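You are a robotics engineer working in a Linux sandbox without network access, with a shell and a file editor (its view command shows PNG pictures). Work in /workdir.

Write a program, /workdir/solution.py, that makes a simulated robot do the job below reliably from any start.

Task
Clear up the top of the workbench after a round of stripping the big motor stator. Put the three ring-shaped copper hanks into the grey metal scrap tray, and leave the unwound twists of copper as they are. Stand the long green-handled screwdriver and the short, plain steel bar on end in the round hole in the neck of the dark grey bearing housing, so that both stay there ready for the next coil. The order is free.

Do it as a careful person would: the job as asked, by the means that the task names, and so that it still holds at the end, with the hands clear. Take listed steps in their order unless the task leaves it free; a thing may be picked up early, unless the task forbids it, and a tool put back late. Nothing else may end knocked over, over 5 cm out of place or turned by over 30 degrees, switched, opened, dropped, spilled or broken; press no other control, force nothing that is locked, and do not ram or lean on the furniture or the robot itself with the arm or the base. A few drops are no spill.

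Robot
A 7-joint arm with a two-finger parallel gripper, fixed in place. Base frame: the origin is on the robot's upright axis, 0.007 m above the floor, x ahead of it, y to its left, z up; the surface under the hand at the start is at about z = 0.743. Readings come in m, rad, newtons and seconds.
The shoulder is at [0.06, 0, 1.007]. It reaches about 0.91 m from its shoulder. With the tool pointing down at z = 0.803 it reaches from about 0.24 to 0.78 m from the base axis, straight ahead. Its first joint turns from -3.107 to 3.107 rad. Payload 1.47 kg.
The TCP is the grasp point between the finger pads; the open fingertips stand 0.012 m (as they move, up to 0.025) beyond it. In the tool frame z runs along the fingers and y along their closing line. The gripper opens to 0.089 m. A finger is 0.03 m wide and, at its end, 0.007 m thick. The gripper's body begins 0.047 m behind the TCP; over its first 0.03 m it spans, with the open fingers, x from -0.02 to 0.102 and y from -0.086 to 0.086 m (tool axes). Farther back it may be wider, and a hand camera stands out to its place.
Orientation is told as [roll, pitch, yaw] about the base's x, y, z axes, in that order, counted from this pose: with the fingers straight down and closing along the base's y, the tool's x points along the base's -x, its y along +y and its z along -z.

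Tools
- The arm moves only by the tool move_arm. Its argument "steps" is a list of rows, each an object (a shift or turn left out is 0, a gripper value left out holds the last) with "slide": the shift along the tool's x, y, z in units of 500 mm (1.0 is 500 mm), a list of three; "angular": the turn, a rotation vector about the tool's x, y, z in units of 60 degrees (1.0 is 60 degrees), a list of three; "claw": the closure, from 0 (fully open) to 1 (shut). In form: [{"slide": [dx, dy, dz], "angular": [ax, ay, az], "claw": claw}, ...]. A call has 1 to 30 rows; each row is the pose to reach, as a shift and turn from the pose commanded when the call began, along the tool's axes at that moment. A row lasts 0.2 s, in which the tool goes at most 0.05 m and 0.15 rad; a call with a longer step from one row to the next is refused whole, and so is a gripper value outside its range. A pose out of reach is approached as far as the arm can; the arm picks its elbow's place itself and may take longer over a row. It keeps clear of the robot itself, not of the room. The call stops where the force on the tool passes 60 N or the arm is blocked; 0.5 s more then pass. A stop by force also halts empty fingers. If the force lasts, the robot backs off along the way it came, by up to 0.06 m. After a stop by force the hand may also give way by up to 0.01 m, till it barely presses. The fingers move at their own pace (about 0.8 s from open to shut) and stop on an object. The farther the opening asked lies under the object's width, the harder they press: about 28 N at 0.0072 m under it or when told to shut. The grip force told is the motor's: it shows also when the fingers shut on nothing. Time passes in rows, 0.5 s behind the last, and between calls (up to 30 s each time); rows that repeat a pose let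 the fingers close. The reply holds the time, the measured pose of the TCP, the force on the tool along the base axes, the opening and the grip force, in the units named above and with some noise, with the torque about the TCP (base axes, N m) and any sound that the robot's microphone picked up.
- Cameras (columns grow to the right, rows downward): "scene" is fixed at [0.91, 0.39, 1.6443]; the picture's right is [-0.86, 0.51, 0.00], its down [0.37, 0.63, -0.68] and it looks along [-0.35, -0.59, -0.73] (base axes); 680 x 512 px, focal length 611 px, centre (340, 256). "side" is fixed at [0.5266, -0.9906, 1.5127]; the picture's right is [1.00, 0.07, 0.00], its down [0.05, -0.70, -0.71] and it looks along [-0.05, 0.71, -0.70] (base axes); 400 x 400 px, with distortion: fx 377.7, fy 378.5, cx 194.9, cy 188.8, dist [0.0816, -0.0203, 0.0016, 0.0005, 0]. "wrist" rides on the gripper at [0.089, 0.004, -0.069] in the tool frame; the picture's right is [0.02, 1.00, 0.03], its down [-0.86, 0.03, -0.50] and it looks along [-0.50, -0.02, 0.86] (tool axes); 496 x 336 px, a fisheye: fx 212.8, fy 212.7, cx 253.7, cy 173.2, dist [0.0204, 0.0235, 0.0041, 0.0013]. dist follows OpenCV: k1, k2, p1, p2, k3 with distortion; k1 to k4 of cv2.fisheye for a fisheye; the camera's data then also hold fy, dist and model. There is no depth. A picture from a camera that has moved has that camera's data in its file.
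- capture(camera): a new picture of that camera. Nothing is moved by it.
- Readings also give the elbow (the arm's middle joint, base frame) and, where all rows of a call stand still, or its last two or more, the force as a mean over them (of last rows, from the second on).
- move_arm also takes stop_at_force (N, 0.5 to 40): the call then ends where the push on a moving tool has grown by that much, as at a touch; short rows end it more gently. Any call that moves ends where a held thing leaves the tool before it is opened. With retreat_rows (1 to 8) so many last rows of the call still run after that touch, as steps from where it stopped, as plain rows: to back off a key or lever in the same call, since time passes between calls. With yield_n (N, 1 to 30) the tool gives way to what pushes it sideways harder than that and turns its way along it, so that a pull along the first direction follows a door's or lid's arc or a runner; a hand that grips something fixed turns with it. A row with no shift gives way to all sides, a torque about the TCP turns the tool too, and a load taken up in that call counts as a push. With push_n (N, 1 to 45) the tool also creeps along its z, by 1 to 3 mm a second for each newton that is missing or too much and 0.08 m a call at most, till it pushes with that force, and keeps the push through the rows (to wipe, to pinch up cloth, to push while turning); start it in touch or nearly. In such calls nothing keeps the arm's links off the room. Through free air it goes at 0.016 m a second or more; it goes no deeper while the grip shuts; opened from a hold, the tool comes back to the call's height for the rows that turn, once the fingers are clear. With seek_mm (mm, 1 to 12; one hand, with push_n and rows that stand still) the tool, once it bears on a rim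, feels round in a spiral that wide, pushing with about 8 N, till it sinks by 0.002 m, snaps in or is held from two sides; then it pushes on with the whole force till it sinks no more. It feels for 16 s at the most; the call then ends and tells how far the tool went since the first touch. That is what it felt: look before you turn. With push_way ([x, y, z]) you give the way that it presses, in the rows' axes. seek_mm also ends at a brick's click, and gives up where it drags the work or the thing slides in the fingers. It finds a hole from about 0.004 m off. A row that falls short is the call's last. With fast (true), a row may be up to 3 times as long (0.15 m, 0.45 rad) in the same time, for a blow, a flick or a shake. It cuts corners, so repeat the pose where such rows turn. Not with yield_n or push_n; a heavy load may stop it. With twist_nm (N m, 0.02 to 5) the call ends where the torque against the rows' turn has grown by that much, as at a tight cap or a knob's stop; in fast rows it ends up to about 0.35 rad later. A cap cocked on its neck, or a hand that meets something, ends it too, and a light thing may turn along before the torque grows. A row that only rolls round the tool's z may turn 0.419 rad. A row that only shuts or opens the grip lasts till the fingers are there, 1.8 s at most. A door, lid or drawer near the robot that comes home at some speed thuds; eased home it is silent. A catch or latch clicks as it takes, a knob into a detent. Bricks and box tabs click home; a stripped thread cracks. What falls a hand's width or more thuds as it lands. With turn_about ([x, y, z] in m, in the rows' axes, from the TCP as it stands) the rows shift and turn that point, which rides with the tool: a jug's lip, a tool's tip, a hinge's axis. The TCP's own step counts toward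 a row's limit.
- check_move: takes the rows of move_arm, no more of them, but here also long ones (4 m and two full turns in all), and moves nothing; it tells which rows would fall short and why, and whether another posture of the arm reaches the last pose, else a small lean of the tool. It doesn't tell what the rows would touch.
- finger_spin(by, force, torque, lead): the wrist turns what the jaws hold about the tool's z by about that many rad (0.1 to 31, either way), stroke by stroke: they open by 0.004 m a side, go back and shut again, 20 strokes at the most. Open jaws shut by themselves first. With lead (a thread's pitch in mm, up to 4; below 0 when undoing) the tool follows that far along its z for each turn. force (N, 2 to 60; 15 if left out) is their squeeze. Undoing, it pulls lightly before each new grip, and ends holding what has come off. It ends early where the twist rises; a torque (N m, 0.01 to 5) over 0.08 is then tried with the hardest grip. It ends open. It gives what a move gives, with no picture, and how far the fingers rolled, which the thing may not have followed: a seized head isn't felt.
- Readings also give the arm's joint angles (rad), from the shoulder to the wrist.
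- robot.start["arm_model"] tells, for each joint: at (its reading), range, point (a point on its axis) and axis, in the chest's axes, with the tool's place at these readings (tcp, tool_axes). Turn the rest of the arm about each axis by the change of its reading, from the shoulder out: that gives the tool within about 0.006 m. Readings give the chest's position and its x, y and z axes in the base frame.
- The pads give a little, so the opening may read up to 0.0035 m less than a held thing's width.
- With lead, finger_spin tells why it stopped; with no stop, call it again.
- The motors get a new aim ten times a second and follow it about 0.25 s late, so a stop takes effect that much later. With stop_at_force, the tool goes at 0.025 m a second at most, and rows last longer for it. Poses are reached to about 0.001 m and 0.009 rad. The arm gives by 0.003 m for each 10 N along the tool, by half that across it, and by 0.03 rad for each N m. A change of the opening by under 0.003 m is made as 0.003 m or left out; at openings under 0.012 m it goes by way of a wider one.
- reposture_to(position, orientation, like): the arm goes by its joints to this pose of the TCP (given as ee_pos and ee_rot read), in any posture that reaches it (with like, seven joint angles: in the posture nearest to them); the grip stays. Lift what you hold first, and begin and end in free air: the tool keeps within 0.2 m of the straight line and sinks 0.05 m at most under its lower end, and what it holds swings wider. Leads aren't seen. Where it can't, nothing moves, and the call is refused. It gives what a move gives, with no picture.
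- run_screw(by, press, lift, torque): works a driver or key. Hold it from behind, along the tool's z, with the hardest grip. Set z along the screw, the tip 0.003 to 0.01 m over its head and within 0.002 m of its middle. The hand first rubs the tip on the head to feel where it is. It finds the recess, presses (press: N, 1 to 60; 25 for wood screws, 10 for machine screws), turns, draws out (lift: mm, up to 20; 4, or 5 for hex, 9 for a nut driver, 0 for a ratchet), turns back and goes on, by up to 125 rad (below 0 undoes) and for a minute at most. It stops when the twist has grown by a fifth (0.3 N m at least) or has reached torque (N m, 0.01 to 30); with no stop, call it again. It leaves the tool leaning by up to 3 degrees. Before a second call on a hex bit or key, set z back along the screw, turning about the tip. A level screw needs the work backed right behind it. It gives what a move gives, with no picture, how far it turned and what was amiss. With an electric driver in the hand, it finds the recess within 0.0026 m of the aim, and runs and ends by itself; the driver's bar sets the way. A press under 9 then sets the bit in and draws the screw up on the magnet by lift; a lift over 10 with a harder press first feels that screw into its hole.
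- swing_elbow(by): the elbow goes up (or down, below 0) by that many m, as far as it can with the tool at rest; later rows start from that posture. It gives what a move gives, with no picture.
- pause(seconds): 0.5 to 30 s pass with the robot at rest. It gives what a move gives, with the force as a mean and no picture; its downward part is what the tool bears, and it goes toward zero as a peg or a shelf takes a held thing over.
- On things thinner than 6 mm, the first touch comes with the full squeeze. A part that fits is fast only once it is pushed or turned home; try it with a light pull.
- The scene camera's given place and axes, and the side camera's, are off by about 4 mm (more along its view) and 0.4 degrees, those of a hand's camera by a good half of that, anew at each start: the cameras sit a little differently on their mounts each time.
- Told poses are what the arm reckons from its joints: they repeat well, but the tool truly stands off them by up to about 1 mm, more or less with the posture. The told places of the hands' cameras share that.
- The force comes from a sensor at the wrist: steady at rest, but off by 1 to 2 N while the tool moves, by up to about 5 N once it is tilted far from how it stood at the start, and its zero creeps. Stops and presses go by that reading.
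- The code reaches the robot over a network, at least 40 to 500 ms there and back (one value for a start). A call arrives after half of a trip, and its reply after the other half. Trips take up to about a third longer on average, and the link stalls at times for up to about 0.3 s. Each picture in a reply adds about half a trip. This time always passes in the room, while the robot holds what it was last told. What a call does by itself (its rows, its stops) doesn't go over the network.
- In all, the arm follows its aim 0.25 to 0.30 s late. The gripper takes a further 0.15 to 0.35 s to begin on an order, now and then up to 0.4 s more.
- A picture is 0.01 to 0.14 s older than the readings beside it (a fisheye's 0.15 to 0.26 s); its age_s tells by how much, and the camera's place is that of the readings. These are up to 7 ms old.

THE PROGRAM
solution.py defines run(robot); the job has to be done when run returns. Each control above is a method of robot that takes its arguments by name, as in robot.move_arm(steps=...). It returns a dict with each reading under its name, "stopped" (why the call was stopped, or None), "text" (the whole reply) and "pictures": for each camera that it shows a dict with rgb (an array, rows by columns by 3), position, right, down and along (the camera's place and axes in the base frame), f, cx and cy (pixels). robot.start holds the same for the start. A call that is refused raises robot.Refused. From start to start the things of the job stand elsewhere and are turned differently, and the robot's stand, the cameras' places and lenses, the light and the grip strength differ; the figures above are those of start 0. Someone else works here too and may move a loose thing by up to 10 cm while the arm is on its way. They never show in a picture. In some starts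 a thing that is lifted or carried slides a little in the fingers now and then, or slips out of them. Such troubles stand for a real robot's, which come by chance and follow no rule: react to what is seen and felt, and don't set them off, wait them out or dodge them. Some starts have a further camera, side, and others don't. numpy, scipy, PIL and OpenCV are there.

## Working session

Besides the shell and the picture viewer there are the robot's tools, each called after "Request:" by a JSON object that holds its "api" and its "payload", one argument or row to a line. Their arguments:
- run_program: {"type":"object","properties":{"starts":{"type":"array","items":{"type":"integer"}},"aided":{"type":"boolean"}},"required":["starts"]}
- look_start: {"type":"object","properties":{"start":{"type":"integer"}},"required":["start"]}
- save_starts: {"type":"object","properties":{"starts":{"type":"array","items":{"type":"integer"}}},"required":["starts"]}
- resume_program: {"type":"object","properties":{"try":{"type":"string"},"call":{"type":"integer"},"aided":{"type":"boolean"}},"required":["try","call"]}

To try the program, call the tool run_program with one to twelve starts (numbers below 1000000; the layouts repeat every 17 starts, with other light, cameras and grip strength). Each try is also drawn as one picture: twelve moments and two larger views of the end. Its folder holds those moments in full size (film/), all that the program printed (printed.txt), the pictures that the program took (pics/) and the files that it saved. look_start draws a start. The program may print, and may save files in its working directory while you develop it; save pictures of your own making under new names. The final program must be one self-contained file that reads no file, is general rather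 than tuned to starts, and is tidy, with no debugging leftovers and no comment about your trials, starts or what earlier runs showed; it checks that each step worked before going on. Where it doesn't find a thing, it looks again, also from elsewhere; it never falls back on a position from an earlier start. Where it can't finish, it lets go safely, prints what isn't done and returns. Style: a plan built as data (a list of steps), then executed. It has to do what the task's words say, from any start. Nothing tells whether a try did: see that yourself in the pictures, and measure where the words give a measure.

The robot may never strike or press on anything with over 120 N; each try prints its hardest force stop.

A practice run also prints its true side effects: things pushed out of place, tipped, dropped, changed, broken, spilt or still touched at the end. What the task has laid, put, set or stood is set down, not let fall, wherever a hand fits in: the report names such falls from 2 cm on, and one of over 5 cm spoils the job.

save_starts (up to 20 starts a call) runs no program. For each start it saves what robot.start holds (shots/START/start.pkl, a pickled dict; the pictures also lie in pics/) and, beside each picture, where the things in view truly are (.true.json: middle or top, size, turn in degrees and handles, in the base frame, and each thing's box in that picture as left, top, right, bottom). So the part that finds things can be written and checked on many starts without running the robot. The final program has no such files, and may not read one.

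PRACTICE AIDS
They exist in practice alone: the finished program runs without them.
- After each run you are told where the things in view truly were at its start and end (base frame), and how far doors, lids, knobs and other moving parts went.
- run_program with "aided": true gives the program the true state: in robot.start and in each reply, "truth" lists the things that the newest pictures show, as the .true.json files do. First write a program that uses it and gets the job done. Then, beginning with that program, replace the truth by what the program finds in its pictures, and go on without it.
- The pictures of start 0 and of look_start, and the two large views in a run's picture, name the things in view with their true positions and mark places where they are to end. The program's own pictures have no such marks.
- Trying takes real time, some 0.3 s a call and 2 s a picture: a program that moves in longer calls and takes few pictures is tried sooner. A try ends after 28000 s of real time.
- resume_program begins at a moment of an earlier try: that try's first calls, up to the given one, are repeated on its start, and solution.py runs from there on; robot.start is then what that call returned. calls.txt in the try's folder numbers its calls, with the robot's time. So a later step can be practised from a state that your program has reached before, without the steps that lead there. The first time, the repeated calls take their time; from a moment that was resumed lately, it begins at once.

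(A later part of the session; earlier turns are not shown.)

Request:
{"api": "run_program", "payload": {
  "starts": [24,27,32,33,34],
  "aided": true
}}

```text
start 24: the program ran to its end; ended at 421 s after 219 calls; force stops 0; side effects: none; picture: runs/030_start24/film.png
truly, at the start (base frame, m): tied copper hank middle [0.24, 0.411, 0.763], turned 174.0 degrees; copper scrap tray top [0.276, 0.658, 0.755], turned -84.0 degrees; tied copper hank middle [0.259, 0.269, 0.763], turned -82.0 degrees; tied copper hank middle [0.391, 0.228, 0.763], turned -93.0 degrees; flat screwdriver middle [0.421, 0.093, 0.765], turned 70.0 degrees; bearing housing bore top [0.285, 0.094, 0.768], turned -103.0 degrees; steel bar middle [0.404, 0.315, 0.758], turned -6.0 degrees; pulled copper coil middle [0.434, 0.426, 0.762]; bearing housing middle [0.285, 0.094, 0.789], turned -103.0 degrees; half drawn copper coil middle [0.558, 0.275, 0.789]; burnt copper coil middle [0.611, 0.528, 0.976]; burnt copper coil middle [0.646, 0.488, 1.012]; motor stator middle [0.673, 0.454, 0.962], turned -55.0 degrees; burnt copper coil middle [0.694, 0.428, 0.999]; burnt copper coil middle [0.597, 0.556, 0.914]; burnt copper coil middle [0.597, 0.547, 0.876]
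truly, at the end (base frame, m): tied copper hank middle [0.24, 0.411, 0.763], turned 174.0 degrees; copper scrap tray top [0.276, 0.658, 0.755], turned -84.0 degrees; tied copper hank middle [0.259, 0.269, 0.763], turned -82.0 degrees; tied copper hank middle [0.389, 0.235, 0.763], turned -92.0 degrees; flat screwdriver middle [0.287, 0.047, 0.905], turned 92.0 degrees; bearing housing bore top [0.285, 0.094, 0.768], turned -103.0 degrees; steel bar middle [0.297, 0.102, 0.859], turned -75.0 degrees; pulled copper coil middle [0.434, 0.426, 0.762]; bearing housing middle [0.285, 0.094, 0.789], turned -103.0 degrees; burnt copper coil middle [0.611, 0.528, 0.976]; half drawn copper coil middle [0.557, 0.275, 0.789]; copper scrap tray middle [0.276, 0.658, 0.779], turned -84.0 degrees; burnt copper coil middle [0.597, 0.556, 0.914]; burnt copper coil middle [0.597, 0.547, 0.876]; motor stator middle [0.673, 0.454, 0.962], turned -55.0 degrees; burnt copper coil middle [0.608, 0.528, 0.845]
truly, parts that move: press lever turns from 0 (shut) to 100 (open) degrees: -0 at the start, -0 to -0 on the way, -0 at the end; press ram slides from 0 (shut) to 38 (open) mm: -0 at the start, -0 to -0 on the way, -0 at the end
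the screwdriver standing in the housing: injected slip
the screwdriver standing in the housing: it has left the fingers
the steel bar standing in the housing: it has left the fingers
the steel bar standing in the housing: injected slip
the steel bar standing in the housing: not seen
Not done: 3 of 3 hanks in the tray
t=420 pics=45 cpu=26 top=0.7539

start 27: the program ran to its end; ended at 343 s after 178 calls; force stops 0; side effects: none; picture: runs/030_start27/film.png
truly, at the start (base frame, m): tied copper hank middle [0.712, 0.296, 0.756], turned 14.0 degrees; copper scrap tray top [0.689, 0.541, 0.748], turned -91.0 degrees; tied copper hank middle [0.68, 0.159, 0.756], turned -78.0 degrees; tied copper hank middle [0.783, 0.083, 0.756], turned -77.0 degrees; flat screwdriver middle [0.813, -0.048, 0.757], turned 67.0 degrees; steel bar middle [0.824, 0.184, 0.751], turned -13.0 degrees
truly, at the end (base frame, m): tied copper hank middle [0.712, 0.296, 0.756], turned 14.0 degrees; copper scrap tray top [0.689, 0.541, 0.748], turned -91.0 degrees; tied copper hank middle [0.678, 0.162, 0.756], turned -79.0 degrees; tied copper hank middle [0.784, 0.086, 0.756], turned -76.0 degrees; flat screwdriver middle [0.681, -0.086, 0.897], turned 99.0 degrees; bearing housing bore top [0.674, -0.04, 0.761], turned -92.0 degrees; steel bar middle [0.686, -0.032, 0.851], turned 32.0 degrees; pulled copper coil middle [0.868, 0.29, 0.754]; bearing housing middle [0.674, -0.04, 0.781], turned -92.0 degrees; copper scrap tray middle [0.689, 0.541, 0.774], turned -91.0 degrees; half drawn copper coil middle [0.973, 0.126, 0.781]; burnt copper coil middle [1.056, 0.37, 0.968]
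truly, parts that move: press lever turns from 0 (shut) to 100 (open) degrees: -0 at the start, -0 to -0 on the way, -0 at the end; press ram slides from 0 (shut) to 38 (open) mm: -0 at the start, -0 to -0 on the way, -0 at the end
the screwdriver standing in the housing: injected slip
the steel bar standing in the housing: it has left the fingers
the steel bar standing in the housing: injected slip
Not done: 3 of 3 hanks in the tray
t=343 pics=33 cpu=22 top=0.7455

start 32: the program ran to its end; ended at 803 s after 413 calls; force stops 0; side effects: bush tipped; bush tipped; connector red tipped; bush on the floor; bush on the floor; nut on the floor; picture: runs/030_start32/film.png
truly, at the start (base frame, m): tied copper hank middle [0.67, 0.275, 0.752], turned 13.0 degrees; copper scrap tray top [0.71, 0.529, 0.744], turned -94.0 degrees; tied copper hank middle [0.643, 0.125, 0.752], turned -82.0 degrees; tied copper hank middle [0.768, 0.087, 0.752], turned -97.0 degrees; flat screwdriver middle [0.789, -0.055, 0.753], turned 59.0 degrees; steel bar middle [0.81, 0.166, 0.747], turned -16.0 degrees
truly, at the end (base frame, m): tied copper hank middle [0.67, 0.275, 0.752], turned 13.0 degrees; copper scrap tray top [0.71, 0.529, 0.744], turned -94.0 degrees; tied copper hank middle [0.643, 0.125, 0.752], turned -82.0 degrees; tied copper hank middle [0.819, 0.045, 0.752], turned -97.0 degrees; flat screwdriver middle [0.997, -0.368, 0.754], turned -156.0 degrees; bearing housing bore top [0.655, -0.044, 0.757], turned -77.0 degrees; steel bar middle [0.671, -0.046, 0.848], turned -169.0 degrees; pulled copper coil middle [0.86, 0.271, 0.75]; bearing housing middle [0.655, -0.044, 0.778], turned -77.0 degrees; half drawn copper coil middle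 [0.955, 0.1, 0.777]; burnt copper coil middle [1.052, 0.34, 0.964]; copper scrap tray middle [0.71, 0.529, 0.771], turned -94.0 degrees; burnt copper coil middle [1.043, 0.37, 0.902]; burnt copper coil middle [1.042, 0.362, 0.865]; motor stator middle [1.1, 0.256, 0.95], turned -65.0 degrees
truly, parts that move: press lever turns from 0 (shut) to 100 (open) degrees: -0 at the start, -0 to -0 on the way, -0 at the end; press ram slides from 0 (shut) to 38 (open) mm: -0 at the start, -0 to -0 on the way, -0 at the end
the screwdriver standing in the housing: injected slip
the screwdriver standing in the housing: not seen
the screwdriver standing in the housing: not seen
the screwdriver standing in the housing: not seen
the screwdriver standing in the housing: not seen
the screwdriver standing in the housing: not seen
the steel bar standing in the housing: injected slip
the screwdriver standing in the housing: not seen
the screwdriver standing in the housing: not seen
the screwdriver standing in the housing: not seen
the screwdriver standing in the housing: not seen
the screwdriver standing in the housing: not seen
the screwdriver standing in the housing: not seen
Not done: 3 of 3 hanks in the tray; the screwdriver standing in the housing
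t=802 pics=130 cpu=83 top=0.7415

start 33: the program ran to its end; ended at 346 s after 193 calls; force stops 0; side effects: none; picture: runs/030_start33/film.png
truly, at the start (base frame, m): tied copper hank middle [0.588, -0.149, 0.761], turned -41.0 degrees; copper scrap tray top [0.771, 0.012, 0.753], turned -131.0 degrees; tied copper hank middle [0.469, -0.252, 0.761], turned -125.0 degrees; tied copper hank middle [0.521, -0.356, 0.761], turned -130.0 degrees; flat screwdriver middle [0.461, -0.481, 0.762], turned 25.0 degrees; bearing housing bore top [0.358, -0.398, 0.766], turned -118.0 degrees; steel bar middle [0.606, -0.315, 0.756], turned -53.0 degrees
truly, at the end (base frame, m): tied copper hank middle [0.588, -0.149, 0.761], turned -41.0 degrees; copper scrap tray top [0.771, 0.012, 0.753], turned -131.0 degrees; tied copper hank middle [0.466, -0.251, 0.761], turned -124.0 degrees; tied copper hank middle [0.52, -0.355, 0.761], turned -130.0 degrees; flat screwdriver middle [0.316, -0.42, 0.904], turned 28.0 degrees; bearing housing bore top [0.358, -0.398, 0.766], turned -118.0 degrees; steel bar middle [0.487, -0.295, 0.777], turned -87.0 degrees; pulled copper coil middle [0.709, -0.262, 0.759]; bearing housing middle [0.358, -0.398, 0.787], turned -118.0 degrees; half drawn copper coil middle [0.682, -0.455, 0.786]; burnt copper coil middle [0.904, -0.322, 0.974]; burnt copper coil middle [0.898, -0.375, 1.01]; burnt copper coil middle [0.915, -0.293, 0.911]; copper scrap tray middle [0.771, 0.012, 0.779], turned -131.0 degrees; burnt copper coil middle [0.909, -0.299, 0.874]; motor stator middle [0.891, -0.418, 0.959], turned -102.0 degrees
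truly, parts that move: press lever turns from 0 (shut) to 100 (open) degrees: -0 at the start, -0 to -0 on the way, -0 at the end; press ram slides from 0 (shut) to 38 (open) mm: -0 at the start, -0 to -0 on the way, -0 at the end
the screwdriver standing in the housing: injected slip
the steel bar standing in the housing: injected slip
the steel bar standing in the housing: no free pose is in reach
the steel bar standing in the housing: no free pose is in reach
the steel bar standing in the housing: no free pose is in reach
the steel bar standing in the housing: no free pose is in reach
the steel bar standing in the housing: no free pose is in reach
the steel bar standing in the housing: not seen
the steel bar standing in the housing: no free pose is in reach
the steel bar standing in the housing: no free pose is in reach
the steel bar standing in the housing: no free pose is in reach
the steel bar standing in the housing: no free pose is in reach
the steel bar standing in the housing: no free pose is in reach
Not done: 3 of 3 hanks in the tray; the steel bar standing in the housing
t=346 pics=47 cpu=26 top=0.7514

start 34: the program ran to its end; ended at 402 s after 202 calls; force stops 0; side effects: none; picture: runs/030_start34/film.png
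truly, at the start (base frame, m): tied copper hank middle [0.621, -0.184, 0.755], turned -58.0 degrees; copper scrap tray top [0.831, -0.033, 0.746], turned -132.0 degrees; tied copper hank middle [0.513, -0.286, 0.755], turned -143.0 degrees; tied copper hank middle [0.572, -0.39, 0.755], turned -118.0 degrees; flat screwdriver middle [0.509, -0.519, 0.755], turned 22.0 degrees; bearing housing bore top [0.417, -0.431, 0.758], turned -132.0 degrees; steel bar middle [0.662, -0.358, 0.748], turned -54.0 degrees
truly, at the end (base frame, m): tied copper hank middle [0.621, -0.184, 0.755], turned -58.0 degrees; copper scrap tray top [0.831, -0.033, 0.746], turned -132.0 degrees; tied copper hank middle [0.509, -0.25, 0.755], turned -154.0 degrees; tied copper hank middle [0.574, -0.39, 0.755], turned -117.0 degrees; flat screwdriver middle [0.38, -0.406, 0.898], turned -41.0 degrees; bearing housing bore top [0.417, -0.431, 0.758], turned -132.0 degrees; steel bar middle [0.43, -0.439, 0.849], turned 66.0 degrees; pulled copper coil middle [0.765, -0.306, 0.752]; bearing housing middle [0.417, -0.431, 0.779], turned -132.0 degrees; half drawn copper coil middle [0.736, -0.499, 0.779]; burnt copper coil middle [0.959, -0.369, 0.966]; copper scrap tray middle [0.831, -0.033, 0.773], turned -132.0 degrees; burnt copper coil middle [0.971, -0.339, 0.904]; burnt copper coil middle [0.965, -0.345, 0.866]; motor stator middle [0.946, -0.464, 0.952], turned -103.0 degrees
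truly, parts that move: press lever turns from 0 (shut) to 100 (open) degrees: -0 at the start, -0 to -0 on the way, -0 at the end; press ram slides from 0 (shut) to 38 (open) mm: -0 at the start, -0 to -0 on the way, -0 at the end
the screwdriver standing in the housing: injected slip
the steel bar standing in the housing: the arm fell short of its pose
the steel bar standing in the housing: injected slip
the steel bar standing in the housing: no free pose is in reach
the steel bar standing in the housing: no free pose is in reach
the steel bar standing in the housing: no free pose is in reach
the steel bar standing in the housing: no free pose is in reach
the steel bar standing in the housing: not seen
Not done: 3 of 3 hanks in the tray
t=402 pics=43 cpu=26 top=0.7447
```

```bash
cd /workdir/dev; ls; wc -l m*.py; cat m9_job.py m9z_run.py
```

```text
an.py
base0.py
base1.py
bs.py
build.sh
bv.py
c1.py
cl.py
coll.py
data.py
dbg.py
e1.py
e10.py
e2.py
e3.py
e4.py
e5.py
e6.py
e7.py
e8.py
e9.py
ed.py
errs.py
f1.py
f2.py
f3.py
hv.py
inj.py
lg.sh
m0_head.py
m1_kin.py
m2_body.py
m3_arm.py
m4_cam.py
m5_shapes.py
m6_find.py
m7_world.py
m8_plan.py
m8b_probe.py
m9_job.py
m9z_run.py
pp.py
pr.py
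rl.py
sp.py
st.py
t_det.py
t_ik.py
tr.py
util.py
   41 m0_head.py
   50 m1_kin.py
   28 m2_body.py
  115 m3_arm.py
   52 m4_cam.py
  161 m5_shapes.py
  141 m6_find.py
   71 m7_world.py
  254 m8_plan.py
   78 m8b_probe.py
  341 m9_job.py
   65 m9z_run.py
 1397 total

# ---------------------------------------------------------------- the work

class Job:
    def __init__(self, robot):
        self.arm = Arm(robot)
        self.world = World(self.arm.kinematics.shoulder)
        self.planner = Planner(self.arm, self.world)
        self.held, self.grasp, self.balks = None, None, 0
        self.doubted, self.fumbled, self.laid = [], [], []
        pictures = robot.start["pictures"]
        self.fixed_cameras = [camera for camera in pictures if camera != "wrist"]
        self.views = [self.view_of(picture) for picture in pictures.values()]
        wrist = self.view_of(pictures["wrist"])
        self.mount = (wrist.position - self.arm.pos) @ self.arm.rot, wrist.axes @ self.arm.rot

    # ---- moving and looking

    @property
    def load(self):
        """The held thing's spheres in the tool frame."""
        if not self.arm.gripping:
            return NOTHING
        return placed(self.held.body, -self.grasp.pos @ self.grasp.rot, self.grasp.rot.T)

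    def on_bench(self, point):
        return np.array([*point[:2], self.world.top])

    def travel(self, pos, rot, posture):
        self.arm.glide(self.planner.route(posture, self.load), pos, rot)
        if self.arm.reading["elbow"][2] < self.arm.kinematics.forward(posture[None])[2][0, 3, 2] - 0.02:
            self.arm.raise_elbow()

    def view_of(self, picture):
        return View(picture, placed(np.vstack([hand_spheres(self.arm.width), self.load]), *self.arm.measured()))

    def snap(self, camera="wrist"):
        self.views = self.views[-3:] + [self.view_of(self.arm.picture(camera))]
        return self.views[-1]

    def look(self, target, distance, used, slant=0.0):
        pos, rot, posture = self.planner.viewpoint(self.mount, target, distance, slant, self.load, used)
        used.append(pos + rot @ self.mount[0])
        self.travel(pos, rot, posture)
        return self.snap()

    def sightings(self, shape, view, middle, half, lenience=0.0):
        """Things of a shape in a view. The bar has no green handle, and the lever points toward the work."""
        found = detect(shape, view, self.on_bench(middle), half)
        if shape is BAR:
            line = np.linspace([-0.14, 0, BAR_RADIUS], [0.14, 0, BAR_RADIUS], 40)[None]
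            found = [bar for bar in found if (view.sample(line @ bar.rot.T + bar.pos) @ REDDER < -0.3).sum() < 2]
        if shape is LEVER:
            backward = [lever.rot[:, 0] @ (self.world.middle - lever.pos) < 0 for lever in found]
            found = [fit(replace(lever, yaw=lever.yaw + np.pi * flip), view) for lever, flip in zip(found, backward)]
        return [thing for thing in found if thing.score > shape.needed - lenience]

    def keep_up(self, view):
        """Follow the loose things in a view that are no longer where they were."""
        for old in [thing for shape in (HOUSING, DRIVER, BAR, HANK) for thing in self.world.all(shape)]:
            if old.seen_in(view) < 0.9 or old.distance(view.position) > 0.35 or self.world.in_tray(old):
                continue
            others = [thing for thing in self.world.all(old.shape) if thing is not old]
            found = [thing for thing in self.sightings(old.shape, view, old.pos, 0.12)
                     if all(thing.distance(other.pos) > 0.03 for other in others)]
            if found and found[0].distance(old.pos) > 0.015:
                self.world.forget([old])
                self.world.enter(found[0])

    def searches(self):
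        """Sets of views to search in: the latest ones, the fixed cameras, then the wrist's from along the bench."""
        yield list(self.views)
        yield [self.snap(camera) for camera in self.fixed_cameras]
        across = np.cross(UP, unit((self.world.middle - self.world.shoulder) * [1, 1, 0]))
        for side in (0, -0.25, 0.25):
            with suppress(NoWay):
                yield [self.look(self.world.middle + side * across, 0.38, [])]

    def leads(self, shape, wanted):
        """Places to look for a thing: where it was, then what wider and wider searches turn up."""
        yield from sorted(filter(wanted, self.world.all(shape)), key=lambda thing: thing.distance(self.arm.pos))
        for views in self.searches():
            found = [thing for view in views for thing in self.sightings(shape, view, self.world.middle, 0.5, 0.12)
                     if wanted(thing)]
            for _ in range(2):
                if found:
                    lead = max(found, key=lambda thing: thing.score)
                    found = [thing for thing in found if thing.distance(lead.pos) > 0.1]
                    yield lead

    def confirm(self, lead, wanted, used):
        """The thing at or near a lead, from a picture aimed at it; None if there is none."""
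        shape = lead.shape
        for _ in range(3):
            view = self.look(lead.pos + shape.points[:, 2].mean() * UP, VIEW_DISTANCE[shape], used)
            found = self.sightings(shape, view, lead.pos, 0.15)
            if shape is HANK:
                found = distinct(found + propped_hanks(view, self.on_bench(lead.pos)))
                found.sort(key=lambda hank: hank.distance(lead.pos))
                self.world.forget([lead])
            thing = next(filter(wanted, found), None)
            if thing is None:
                break
            self.keep_up(view)
            self.world.enter(thing)
            if thing.distance(lead.pos) < 0.05:
                return thing
            lead, used = thing, []
        return None

    def locate(self, shape, wanted=lambda thing: True):
        used = []
        for lead in self.leads(shape, wanted):
            with suppress(NoWay):
                if thing := self.confirm(lead, wanted, used):
                    return thing
        raise Missing(f"the {shape.name} wasn't found")

    # ---- the bench

    def find_hanks(self):
        """A first idea of where the work lies, from any camera; the wrist looks round if none shows it."""
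        start = self.arm.joints
        for swing in (0, 0.4, -0.4, 0.8, -0.8):
            if swing:
                postures = np.linspace(self.arm.joints, start + swing * np.eye(7)[0], 12)
                self.arm.glide(postures, *(part[0] for part in self.arm.kinematics.forward(postures[-1:])[:2]))
                self.views = [self.snap(camera) for camera in ("wrist", *self.fixed_cameras)]
            ahead = self.world.shoulder + [0.3, 0, 0]
            found = [hank for view in self.views for hank in self.sightings(HANK, view, ahead, 0.8, 0.1)]
            hanks = [hank for hank in distinct(main_cluster(found))[:HANKS] if hank.score > HANK.needed]
            if len(hanks) > 1:
                return hanks
        raise Trouble("no hanks were found")

    def survey(self):
        """Find the work and look it over from above."""
        self.world = self.planner.world = World(self.world.shoulder)
        for hank in self.find_hanks():
            self.world.enter(hank)
        self.arm.raise_elbow()
        middle = np.mean([hank.pos for hank in self.world.all(HANK)], 0)
        view = self.look(middle, 0.38, [])
        hanks = main_cluster(self.sightings(HANK, view, middle, 0.4))[:HANKS]
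        if len(hanks) < 2:
            raise Trouble("the hanks weren't seen from above")
        self.world.things, self.world.middle = [], np.mean([hank.pos for hank in hanks], 0)
        others = [thing for shape in (HOUSING, DRIVER, BAR) for thing in self.sightings(shape, view, middle, 0.35)[:1]]
        for thing in hanks + others:
            self.world.enter(thing)

    def feel_bench(self):
        """Touch the bench inside a hank to learn its height."""
        self.arm.open_to(0.014)
        hank = self.locate(HANK)
        sites = [(0, 0, way, 0) for way in np.arange(6) * np.pi / 6]
        grasps, postures = self.planner.picks(hank, pinches(sites, [(0, 0), (0.2, 1), (0.4, 2)], [(0, 0)], 0.014), 0.014)
        index, posture = self.planner.cheapest(
            grasps.cost, lambda i: (self.planner.effort(self.arm.joints, postures[i]), postures[i]))
        self.approach(hank, grasps[index], posture)
        level = self.arm.pos[2] - HOVER - 0.001
        touched = self.arm.shift(-UP * (HOVER + 0.03), 0.002, 3)
        rise = self.arm.pos[2] - level
        self.arm.shift(UP * HOVER)
        if not touched or rise > 0.02 or self.locate(HANK).distance(hank.pos) > 0.012:
            raise Trouble("the bench wasn't felt where it should be")
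        self.world.top += rise
        self.world.things = [replace(thing, pos=self.on_bench(thing.pos)) for thing in self.world.things]
        self.world.middle = self.on_bench(self.world.middle)

    # ---- taking and letting go

    def approach(self, thing, grasp, posture):
        """Hover over a grasp and make sure that the thing is still there, unless a second look has just found it there."""
        pos, rot = grasp.tool(thing.pos, thing.rot)
        self.travel(pos + HOVER * thing.up, rot, posture)
        view = self.snap()
        along, across = unit(rot.T[:2] * [1, 1, 0])
        again = max((fit(replace(thing, pos=thing.pos + step * along), view) for step in (0, 0.035, -0.035)),
                    key=lambda other: other.score - 2 * other.distance(thing.pos))
        shift, seen = again.pos - thing.pos, thing.seen_in(view)
        moved = again.score < 0.35 * seen or abs(shift @ across) > 0.012 or abs(shift @ along) > 0.016
        if moved and seen > 0.25 and all(thing.distance(place) > 0.01 for place in self.doubted):
            self.doubted.append(thing.pos)
            raise Trouble(f"the {thing.shape.name} isn't where it was")

    def take(self, thing, goals):
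        """Pick a thing up by a grasp that also suits one of the goals."""
        handling = HANDLING[thing.shape]
        grasps, postures = self.planner.picks(thing, grasps_on(thing), handling.opening)
        for place in self.fumbled:
            grasps.cost += np.linalg.norm(grasps.tool(thing.pos, thing.rot)[0] - place, axis=1) < 0.025
        index = self.planner.transfer(grasps, postures, goals, handling.opening)[0]
        self.arm.open_to(handling.opening)
        self.approach(thing, grasps[index], postures[index])
        place = self.arm.pos - HOVER * thing.up
        rise = self.arm.lower(HOVER, 0.006, 3, thing.up)
        self.arm.shift(0.0012 * UP)
        if rise < handling.widths[1]:
            self.arm.open_to(0)
        if not (rise < handling.widths[1] and handling.widths[0] < self.arm.width < handling.widths[1]):
            self.fumbled.append(place)
            self.arm.open_to(handling.opening)
            self.arm.shift(place + HOVER * thing.up - self.arm.pos)
            raise Trouble(f"the fingers didn't close on the {thing.shape.name}")
        self.held, self.arm.least_width = thing, 0.7 * handling.widths[0]
        self.grasp = replace(grasps[index], pos=grasps.pos[index] + max(rise, 0) * UP)
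        self.world.forget([thing])
        self.arm.shift(HOVER * UP, 0.008)

    def carry(self, goals):
        opening = HANDLING[self.held.shape].opening
        self.travel(*self.planner.transfer(self.grasp[None], self.arm.joints[None], goals, opening)[1:])

    def held_place(self):
        rot = self.arm.rot @ self.grasp.rot.T
        return Thing(self.held.shape, self.on_bench(self.arm.pos - rot @ self.grasp.pos), bearing(rot[:, 0]), self.held.size)

    def let_go(self, rise):
        """Note where the held thing lies now, open and rise."""
        self.world.things.append(self.held_place())
        opening, self.held = HANDLING[self.held.shape].opening, None
        self.arm.open_to(opening)
        self.arm.shift(rise * UP, 0.01)

    def put_back(self):
        """Lay the held thing down where it came from, or else right below the hand."""
        with suppress(NoWay):
            self.carry(bench_goals(self.held))
        self.arm.lower(self.world.heights(placed(self.load, self.arm.pos, self.arm.rot)).min(), 0.03, 4)
        self.let_go(HOVER)

    def recover(self, patience=1):
        """Take a thing that has slipped out to lie under the hand, and put back one that keeps failing to go in."""
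        self.balks = self.balks + 1 if self.arm.gripping else 0
        if self.balks > patience:
            self.balks = 0
            self.put_back()
        elif self.held and not self.arm.gripping:
            self.let_go(0.03)

    # ---- hanks

    def unstowed(self, hank):
        """Whether a hank is still to be laid down; one that fell into the tray is, a winding far off isn't."""
        if self.world.in_tray(hank):
            return all(np.linalg.norm(hank.pos - place) > 0.025 for place in self.laid)
        return hank.distance(self.world.middle) < 0.4 or hank.distance(self.world.one(TRAY).pos) < 0.2

    def next_hank(self):
        """A hank to be taken; one that doesn't lie flat is measured from more sides."""
        hank = self.locate(HANK, self.unstowed)
        if hank.pos[2] > self.world.top:
            views, used = self.views[-1:], [self.views[-1].position]
            for _ in range(2):
                with suppress(NoWay):
                    views.append(self.look(hank.pos, VIEW_DISTANCE[HANK], used, 0.5))
            self.world.forget([hank])
            hank = hank_in_space(hank, views)
            self.world.things.append(hank)
        return hank

    def stow_hank(self, count):
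        if self.arm.gripping:
            self.locate(TRAY)
        else:
            hank = self.next_hank()
            self.take(hank, tray_goals(self.world, hank, HANKS - count))
        self.carry(tray_goals(self.world, self.held, HANKS - count))
        tray, above = self.world.one(TRAY), self.arm.pos[2]
        lying = list(filter(self.world.in_tray, self.world.all(HANK)))
        met_wall = False
        for nudges in range(4):
            rise = self.arm.lower(TRAY_HEIGHT + 0.017, 0.012, 4)
            on_wall, middle = rise > HANK_HEIGHT + 0.01, self.held_place().pos
            if not on_wall and (rise < 0.01 or not lying or met_wall or nudges > 1):
                self.laid.append(middle)
                return self.let_go(above - self.arm.pos[2])
            met_wall = met_wall or on_wall
            way = tray.pos - middle if on_wall else middle - min(lying, key=lambda hank: hank.distance(middle)).pos
            self.arm.shift((above - self.arm.pos[2]) * UP, 0.01)
            self.arm.shift(0.012 * unit(way))
        raise Trouble("the hank didn't go down into the tray")

    def hanks_stowed(self, count):
        """Look whether so many hanks lie in the tray where they were laid."""
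        expected = list(filter(self.world.in_tray, self.world.all(HANK)))
        tray, view = self.locate(TRAY), self.views[-1]
        seen = [hank for hank in (fit(hank, view) for hank in expected) if hank.score > 0.42]
        seen += [hank for hank in self.sightings(HANK, view, tray.pos, 0.2)
                 if self.world.in_tray(hank) and all(hank.distance(other.pos) > 0.03 for other in seen)]
        self.world.forget(expected)
        self.world.things += seen
        return sum(not self.unstowed(hank) for hank in seen) >= count

    # ---- rods

    def stand_rod(self, shape):
        self.locate(HOUSING)
        if not self.arm.gripping:
            rod = self.locate(shape)
            self.world.standing.pop(shape, None)
            self.take(rod, bore_goals(self.world, rod))
        bore = self.world.one(HOUSING).pos
        self.carry(bore_goals(self.world, self.held))
        ends = (np.outer((0.5, -0.5), [HANDLING[shape].length, 0, 0]) - self.grasp.pos) @ self.grasp.rot
        probe = Probe(self.arm, min(ends, key=lambda end: self.arm.rot[2] @ end), bore)
        try:
            if shape is DRIVER:
                probe.seat_blade()
            else:
                probe.seat_bar(self.world.lean_of(DRIVER))
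        except Trouble:
            probe.withdraw()
            raise
        self.held = None
        self.arm.open_to(0.02)
        self.arm.open_to(0.045)
        ways = bearing(probe.ahead) + np.linspace(-1, 1, 40) * (1 if shape is DRIVER else np.pi)
        self.world.standing[shape] = rod_spheres(shape, *resting_poses(shape, bore, ways))
        self.arm.shift(-RETREAT * probe.ahead, 0.006)

    def rod_stands(self, shape):
        """Look whether the rod rises out of the bore, and note how it leans.

        The bar shows only from the side, and not from where the screwdriver is in line with it.
        """
        bore, standing = self.world.one(HOUSING).pos, self.world.standing
        used = [bore + 0.36 * UP + way * self.world.lean_of(DRIVER) for way in (0.18, -0.18) if shape is BAR]
        for slant in (0.7, 0.7, 0.7) if shape is BAR else (0, 0.4, 0.7):
            with suppress(NoWay):
                view = self.look(bore + 0.15 * UP, 0.28, used, slant)
                view.hide(np.vstack([NOTHING] + [standing[rod] for rod in standing if rod is not shape]))
                score, spheres = standing_rod(shape, view, bore)
                if score > 0.6:
                    standing[shape] = spheres
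                    return True
        return False

    def clear_hand(self):
        self.travel(*self.planner.viewpoint(self.mount, self.world.middle, 0.38, 0, self.load, []))


# ---------------------------------------------------------------- the plan

@dataclass(frozen=True)
class Step:
    """What is to be brought about and how. The act raises Trouble where it goes wrong; the check looks at its result."""
    aim: str
    act: Callable
    args: tuple = ()
    check: Callable = None
    attempts: int = 6
    check_first: bool = False


def hank_step(count):
    return Step(f"{count} of {HANKS} hanks in the tray", Job.stow_hank, (count,), Job.hanks_stowed)


def rod_step(shape):
    return Step(f"the {shape.name} standing in the housing", Job.stand_rod, (shape,), Job.rod_stands)


GOALS = [hank_step(HANKS), rod_step(DRIVER), rod_step(BAR)]
PLAN = [
    Step("the work found", Job.survey, attempts=3),
    Step("the bench felt", Job.feel_bench),
    *[Step(f"the {shape.name} found", Job.locate, (shape,), attempts=2) for shape in (LEVER, HOUSING, DRIVER, BAR, TRAY)],
    *[hank_step(count) for count in range(1, HANKS)],
    *GOALS,
    *[replace(goal, check_first=True) for goal in GOALS],
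    Step("the hand clear", Job.clear_hand, attempts=2),
]


def attempt(job, step):
    """Act and check. A thing that lies nowhere may be in its place already, which the check will tell."""
    job.recover()
    with suppress(Missing if step.check else ()):
        step.act(job, *step.args)
    return step.check is None or step.check(job, *step.args)


def execute(job, step, errors):
    """Try a step until its result is seen; if it never is, lay down what the hand holds."""
    for count in range(step.attempts):
        try:
            if step.check(job, *step.args) if step.check_first and not count else attempt(job, step):
                return True
            print(f"{step.aim}: not seen")
        except errors as trouble:
            print(f"{step.aim}: {trouble}")
    with suppress(*errors):
        job.recover(patience=0)
    return False


def run(robot):
    job, reached = Job(robot), {}
    for step in PLAN:
        reached[step.aim] = execute(job, step, (Trouble, robot.Refused))
        if job.world.middle is None:
            break
    missing = [step.aim for step in (*GOALS, PLAN[-1]) if not reached.get(step.aim)]
    print("Not done: " + "; ".join(missing) if missing else "All done.")
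```

```bash
cd /workdir/dev; cat m8_plan.py m8b_probe.py
```

```text
# ---------------------------------------------------------------- choosing poses and routes

NOTHING = np.zeros((0, 4))
HOVER = 0.06
LEAN = 0.22
RETREAT = 0.09


def over(value, limit):
    return np.maximum(value - limit, 0)


@dataclass
class Grasps:
    """Tool poses in a thing's own frame, with a cost each."""
    pos: np.ndarray
    rot: np.ndarray
    cost: np.ndarray

    def __getitem__(self, index):
        return Grasps(self.pos[index], self.rot[index], self.cost[index])

    def tool(self, pos, rot):
        """The tool poses when the thing is at the given poses."""
        return pos + (rot @ self.pos[..., None])[..., 0], rot @ self.rot


def pinches(sites, tilts, leans, opening):
    """Grasps from above at sites (x, y, direction of the wall or rod, cost), with the fingertips just off the bench.

    Tilts turn the tool about its closing line and leans about the wall or rod; both are (angle, cost).
    """
    tip = fingertip(opening)
    corners = np.array(list(product((-0.015, 0.015), (-opening / 2 - 0.007, opening / 2 + 0.007), (tip,))))
    either_way = [sorted({(sign * angle, cost) for angle, cost in turns for sign in (1, -1)}) for turns in (tilts, leans)]
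    x, y, way, cost, flip, tilt, tilt_cost, lean, lean_cost = np.array(
        [np.hstack(choice) for choice in product(sites, (0, np.pi), *either_way)]).T
    rot = Rotation.from_euler("ZXY", np.column_stack([way + flip, lean, tilt])).as_matrix() @ TOOL_AT_ZERO
    pos = np.column_stack([x, y, 0 * x]) - rot[:, :, 2] * (tip - 0.007)
    pos[:, 2] = 0.001 - (rot[:, 2] @ corners.T).min(1)
    return Grasps(pos, rot, cost + tilt_cost + lean_cost)


def grasps_on(thing):
    if thing.shape is HANK:
        points, normals = oval(*HANK_AXES * thing.size, 0, 16)
        sites = [(*point[:2], bearing(normal) + np.pi / 2, 0.6 * abs(normal[0])) for point, normal in zip(points, normals)]
        tilts, leans = [(0, 0), (0.2, 0.2), (0.35, 0.6), (0.5, 1.4), (0.7, 3)], [(0, 0), (0.12, 1)]
    elif thing.shape is DRIVER:
        sites = [(COLLAR_X + 0.025 + x, 0, 0, 60 * x) for x in (0, 0.01, 0.02, 0.035, 0.05, 0.08)]
        tilts, leans = [(0, 0), (0.12, 0.3), (0.24, 1.5), (0.4, 4)], [(0, 0), (0.1, 0.3), (0.2, 0.9), (0.3, 2.5)]
    else:
        sites = [(x, 0, 0, 300 * x * x) for x in np.linspace(-0.06, 0.06, 9)]
        tilts, leans = [(0, 0), (0.12, 0.1), (0.24, 0.5), (0.36, 1.5), (0.5, 3)], [(0, 0), (0.08, 1)]
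    return pinches(sites, tilts, leans, HANDLING[thing.shape].opening)


class Planner:
    def __init__(self, arm, world):
        self.arm, self.world, self.kinematics = arm, world, arm.kinematics

    def body(self, postures, width, load=NOTHING):
        """Spheres round the forearm, the hand and its load."""
        pos, rot, points, _ = self.kinematics.forward(postures)
        forearm = np.stack([*np.linspace(points[:, 3], points[:, 5], 6), points[:, 6]], 1)
        forearm = np.pad(forearm, ((0, 0), (0, 0), (0, 1)), constant_values=0.055)
        return np.concatenate([forearm, placed(np.vstack([hand_spheres(width), load]), pos, rot)], 1)

    def strain(self, q):
        """The cost of postures near a joint's end, a stretched or folded elbow or a straight wrist."""
        margin = np.minimum(q - self.kinematics.low, self.kinematics.high - q)
        return (6 * (over(0.5, margin) ** 2).sum(1) + 6 * over(0.8, q[:, 3]) ** 2 + 6 * over(q[:, 3], 2.5) ** 2
                + 12 * over(0.7, q[:, 5]) ** 2 + 12 * over(-0.3, q[:, 1]) ** 2)

    def rate(self, stations, width, load=NOTHING, but=None):
        """Cost and first posture of many manoeuvres, each passing one pose of every station (positions, rotations)."""
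        postures, strain, gap, trespass = [], 0, np.inf, 0
        for pos, rot in stations:
            q, reached = self.kinematics.solve(pos, rot, postures[-1] if postures else None)
            postures.append(q)
            spheres = self.body(q, width, load)
            heights = self.world.heights(spheres)
            bulk = heights[:, spheres[0, :, 3] > 0.016].min(1)
            gap = np.minimum(gap, np.minimum(self.world.gap(spheres, but), bulk - 0.015))
            possible = reached & (q[:, 3] > 0.6) & (q[:, 5] > 0.2) & (heights.min(1) > -0.007)
            strain = np.maximum(strain, np.where(possible, self.strain(q), np.inf))
            trespass = np.maximum(trespass, self.world.trespass(spheres))
        crowding = np.where(gap < -0.006, np.inf, 40 * over(0.025, gap) + 400 * over(0.006, gap))
        return strain + crowding + 15 * over(trespass, 0.01) + 40 * over(trespass, 0.06), postures[0]

    def effort(self, start, end):
        return 0.25 * np.linalg.norm(end - start, axis=-1)

    def cheapest(self, costs, rate):
        """Index and posture of the best choice; rate prices a batch of indices on top of their own costs."""
        order, best = np.argsort(costs)[:4000], (np.inf, None, None)
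        for batch in np.array_split(order, len(order) // 400 + 1):
            if not len(batch) or costs[batch[0]] > best[0] - 0.8:
                break
            extra, postures = rate(batch)
            pick = (costs[batch] + extra).argmin()
            best = min(best, (costs[batch[pick]] + extra[pick], batch[pick], postures[pick]), key=lambda b: b[0])
        if best[1] is None:
            raise NoWay("no free pose is in reach")
        return best[1:]

    def route(self, goal, load):
        """Postures that take the tool to the goal, as near to a straight line as clears everything."""
        random, t = np.random.default_rng(0), np.linspace(0, 1, 37)[:, None]
        direct = self.arm.joints + t * (goal - self.arm.joints)
        blend = 13.5 * t * (1 - t) * np.hstack([2 / 3 - t, t - 1 / 3])
        track, turns = self.kinematics.forward(direct[::12])[:2]
        thirds = np.linspace(track[0], track[-1], 4)[1:3]

        def curves(detours):
            rot = turn(4 * detours[..., 3:].reshape(-1, 3)) @ np.tile(turns[1:3], (len(detours), 1, 1))
            seeds = np.tile(direct[[12, 24]], (len(detours), 1))
            knots = self.kinematics.solve((thirds + detours[..., :3]).reshape(-1, 3), rot, seeds)[0]
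            return direct + blend @ (knots - seeds).reshape(-1, 2, 7)

        def margins(postures):
            q = postures.reshape(-1, 7)
            spheres = self.body(q, self.arm.width, load)
            found = [self.world.gap(spheres) - 0.02, self.world.heights(spheres).min(1) - 0.055,
                     0.03 - self.world.trespass(spheres), 0.01 * (1 - self.strain(q))]
            return np.stack(found, -1).reshape(*postures.shape[:-1], -1)

        allowed = np.minimum(margins(direct[[0, -1]]).min(0), 0)
        detours = np.zeros((1, 2, 6))
        for spread in (0.04, 0.07, 0.04, 0.02, 0.1, 0.05, 0.02, 0.1, 0.05, 0.02, 0.01):
            postures = curves(detours)
            lack = over(allowed, margins(postures))
            best = (30 * (lack.max(1) + 2 * lack.mean(1)).sum(1) + np.linalg.norm(detours, axis=(1, 2))).argmin()
            if lack[best].max() < 0.004:
                break
            changes = spread * random.normal(size=(50, 2, 6)) * (random.random((50, 2, 6)) < 0.4)
            changes[:5] = np.multiply.outer((0, 0.015, 0.03, 0.06, 0.1), [np.eye(6)[2]])
            changes[5] = np.pad(track[1:3] - thirds, ((0, 0), (0, 3))) - detours[best]
            detours = detours[best] + changes
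        if lack[best].max() > 0.012:
            raise NoWay("no free route was found")
        return postures[best]

    def viewpoint(self, mount, target, distance, best_slant, load, used):
        """A tool pose that shows the target to the wrist camera, away from the places already used."""
        place, axes = mount
        sight = unit(axes[2] - 0.25 * axes[1])
        inward = bearing(self.world.shoulder - target)
        slant, side, back, roll = np.array(list(product(
            (0.01, 0.2, 0.4, 0.6, 0.8), (0, -1, 1), (1, 1.25, 1.6), np.arange(10) * np.pi / 5))).T
        ray = -(heading(inward + side) * np.sin(slant)[:, None] + UP * np.cos(slant)[:, None])
        level = Rotation.align_vectors([-UP, heading(inward)], [sight, unit(np.cross(sight, axes[0]))])[0].as_matrix()
        rot = turn(unit(np.cross(-UP, ray)) * slant[:, None]) @ turn(np.outer(roll, UP)) @ level
        eye = target - ray * distance * back[:, None]
        pos = eye - rot @ place
        cost = 4 * (slant - best_slant) ** 2 + 20 * over(best_slant - 0.1, slant) + 3 * (back - 1)
        cost += sum(25 * over(0.14, np.linalg.norm(eye - u, axis=1)) for u in used)

        def rate(i):
            extra, q = self.rate([(pos[i], rot[i])], self.arm.width, load)
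            spheres = self.body(q, self.arm.width, load)
            safe = (self.world.trespass(spheres) < 0.03) & (self.world.gap(spheres) > 0.025)
            return np.where(safe, extra + self.effort(self.arm.joints, q), np.inf), q

        index, posture = self.cheapest(cost, rate)
        return pos[index], rot[index], posture

    def picks(self, thing, grasps, opening):
        """The grasps that can be made where the thing lies, priced, and the postures above them."""
        pos, rot = grasps.tool(thing.pos, thing.rot)
        stations = [(pos + thing.up * rise, rot) for rise in (HOVER, HOVER / 2, 0)]
        cost, postures = self.rate(stations, opening, jaw_spheres(opening), but=thing)
        usable = np.isfinite(cost)
        return replace(grasps, cost=grasps.cost + cost)[usable], postures[usable]

    def transfer(self, grasps, postures, goals, opening):
        """The best pair of a grasp and a goal, and the posture in which that goal is approached."""
        g, k = np.indices((len(grasps.cost), len(goals.cost))).reshape(2, -1)
        pos, rot = grasps[g].tool(goals.pos[k], goals.rot[k])
        stretch = np.linalg.norm(pos - 0.247 * rot[:, :, 2] - self.world.shoulder, axis=1)
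        hint = 60 * over(stretch, 0.7) + 6 * over(rot[:, 2, 2], 0)

        def rate(i):
            cost, q = self.rate(goals.stations(pos[i], rot[i]), opening)
            return cost + self.effort(postures[g[i]], q), q

        index, posture = self.cheapest(grasps.cost[g] + goals.cost[k] + hint, rate)
        return g[index], pos[index], rot[index], posture


@dataclass
class Goals:
    """Poses of a carried thing just above where it is to go, and the tool poses that follow from there."""
    pos: np.ndarray
    rot: np.ndarray
    cost: np.ndarray
    stations: Callable


def tray_goals(world, hank, still_to_come):
    """Places on the tray's floor that keep off its walls and off other hanks, and leave the near side to those to come."""
    tray, ways = world.one(TRAY), np.arange(24) * np.pi / 12
    long, short = HANK_AXES * hank.size + HANK_WALL / 2

    def extent(angle):
        return np.hypot(long * np.cos(angle), short * np.sin(angle))

    def crowding(pos_a, yaw_a, pos_b, yaw_b):
        reach_a, reach_b = extent(ways - yaw_a[:, None]), extent(ways - yaw_b[:, None])
        gap = ((pos_a[:, None] - pos_b) @ heading(ways).T - reach_a[:, None] - reach_b).max(2)
        return 60 * over(0.014, gap) + np.minimum(600 * over(0.006, gap), 8)

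    x, y, yaw = np.array(list(product(np.linspace(-1, 1, 11), np.linspace(-1, 1, 5), np.arange(6) * np.pi / 6))).T
    room = TRAY_HALF * tray.size - 0.02 - np.column_stack([extent(yaw), extent(yaw - np.pi / 2)])
    pos, yaw = tray.pos + (np.column_stack([x, y]) * room) @ tray.rot.T[:2], yaw + tray.yaw
    cost = 500 * over(np.linalg.norm((pos - world.shoulder)[:, :2], axis=1), 0.77) ** 2
    for other in filter(world.in_tray, world.all(HANK)):
        cost += crowding(pos, yaw, other.pos[None], np.array([other.yaw]))[:, 0] * (other is not hank)
    between = crowding(pos, yaw, pos, yaw)
    second = between + cost
    if still_to_come == 1:
        cost = cost + second.min(1)
    elif still_to_come > 1:
        cost = cost + [(row[:, None] + row + between).min() for row in second]
    cost -= 4 * still_to_come * (pos - tray.pos) @ unit(tray.pos - world.middle)
    rise = (TRAY_HEIGHT + 0.02) * UP
    return Goals(np.tile(pos + rise, (2, 1)), turn(np.outer(np.r_[yaw, yaw + np.pi], UP)), np.tile(cost, 2),
                 lambda at, rot: [(at, rot), (at - rise, rot)])


def bench_goals(thing):
    """Places on the bench at or near where a thing was taken from."""
    x, y = np.array(list(product((0, -0.03, 0.03), repeat=2))).T
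    return Goals(thing.pos + np.column_stack([x, y, HOVER + 0 * x]), np.tile(thing.rot, (len(x), 1, 1)),
                 100 * np.hypot(x, y), lambda at, rot: [(at, rot), (at - HOVER * UP, rot)])


def bore_goals(world, rod):
    """The rod on end over the bore, facing every way: the screwdriver blade down, the bar either way up."""
    bore, length = world.one(HOUSING).pos, HANDLING[rod.shape].length
    way, pitch = np.array(list(product(np.arange(24) * np.pi / 12, (1,) if rod.shape is DRIVER else (1, -1)))).T
    rot = Rotation.from_euler("ZY", np.column_stack([way, pitch * np.pi / 2])).as_matrix()
    pos = np.tile(bore + (RIM_HEIGHT + 0.025 + length / 2) * UP, (len(way), 1))

    def stations(at, tool):
        ahead = unit(tool[:, :, 2] * [1, 1, 0])
        down = at - (RIM_HEIGHT + 0.025 - LEDGE_HEIGHT * (rod.shape is BAR)) * UP
        lean = turn(np.cross(UP, ahead) * LEAN * (rod.shape is DRIVER))
        rest = bore + (lean @ (down - bore)[..., None])[..., 0]
        return [(at, tool), (down, tool), (down - RETREAT * ahead, tool), (rest, lean @ tool)]

    return Goals(pos, rot, 0 * way, stations)



# ---------------------------------------------------------------- feeling into the bore

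WALL_TOUCH, FLOOR_TOUCH = 1.1, 1.8
ENTRY_HEIGHT = RIM_HEIGHT + 0.025


class Probe:
    """Feels for a seat in the bore with the lower end of a held rod."""

    def __init__(self, arm, tip, bore):
        self.arm, self.tip_in_tool, self.bore = arm, tip, bore
        self.ahead = unit(arm.rot[:, 2] * [1, 1, 0])
        self.across = np.cross(UP, self.ahead)

    @property
    def tip(self):
        """Where the rod's end should be, from the foot of the bore's axis."""
        return self.arm.pos + self.arm.rot @ self.tip_in_tool - self.bore

    def rise_to(self, height):
        self.arm.shift((height - self.tip[2]) * UP, 0.006)

    def withdraw(self):
        self.rise_to(max(ENTRY_HEIGHT, self.tip[2] + 0.01))

    def sound(self, lowest=-0.03, force=FLOOR_TOUCH):
        """Sink until something is touched and tell at which height."""
        self.arm.shift((lowest - self.tip[2]) * UP, 0.002, force)
        return self.tip[2]

    def sidle(self, place):
        """Go level toward a place and tell whether a wall was met."""
        return self.arm.shift((place - self.tip) * [1, 1, 0], 0.001, WALL_TOUCH)

    def find_walls(self):
        """Get the tip into the bore; returns two places opposite each other where it meets the wall."""
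        for offset in (0, 0.02, -0.02, 0.04, -0.04):
            entry = offset * self.ahead
            self.arm.shift((entry - self.tip) * [1, 1, 0], 0.003, FLOOR_TOUCH)
            self.rise_to(self.sound() + 0.022)
            walls = []
            for side in (self.across, -self.across):
                if not self.sidle(entry + 0.025 * side):
                    break
                walls.append(self.tip)
                self.arm.shift(-0.002 * side)
            else:
                return walls
            self.withdraw()
        raise Trouble("the bore wasn't felt")

    def seat_blade(self):
        """Lower the blade through the hole in the bore's floor and lean the shaft against the rim."""
        first, last = self.find_walls()
        ledge = self.sound()
        for offset in (0, 0.007, -0.007, 0.014, -0.014):
            self.rise_to(ledge + 0.005)
            self.sidle((first + last) / 2 + offset * self.ahead)
            if self.sound(ledge - 0.025) < ledge - 0.006:
                self.arm.shift(0.001 * UP)
                self.arm.pivot(self.bore + self.tip, np.cross(UP, self.ahead) * LEAN, FLOOR_TOUCH)
                return
        raise Trouble("the blade didn't find the middle of the bore")

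    def seat_bar(self, leaning):
        """Stand the bar on the bore's floor close to the wall, on the side away from what leans there."""
        side = self.across * (-1 if leaning @ self.across > 0 else 1)
        for offset in (0, -0.007, 0.007, -0.018, 0.018):
            entry = offset * self.ahead + 0.007 * side
            self.arm.shift((entry - self.tip) * [1, 1, 0], 0.003, FLOOR_TOUCH)
            if self.sound(RIM_HEIGHT - 0.02) < RIM_HEIGHT - 0.015 and self.sidle(entry + 0.018 * side):
                self.arm.shift(-0.0015 * side)
                if self.sound(force=3) < LEDGE_HEIGHT + 0.02:
                    return
            self.withdraw()
        raise Trouble("the bar didn't reach the bore's floor")
```

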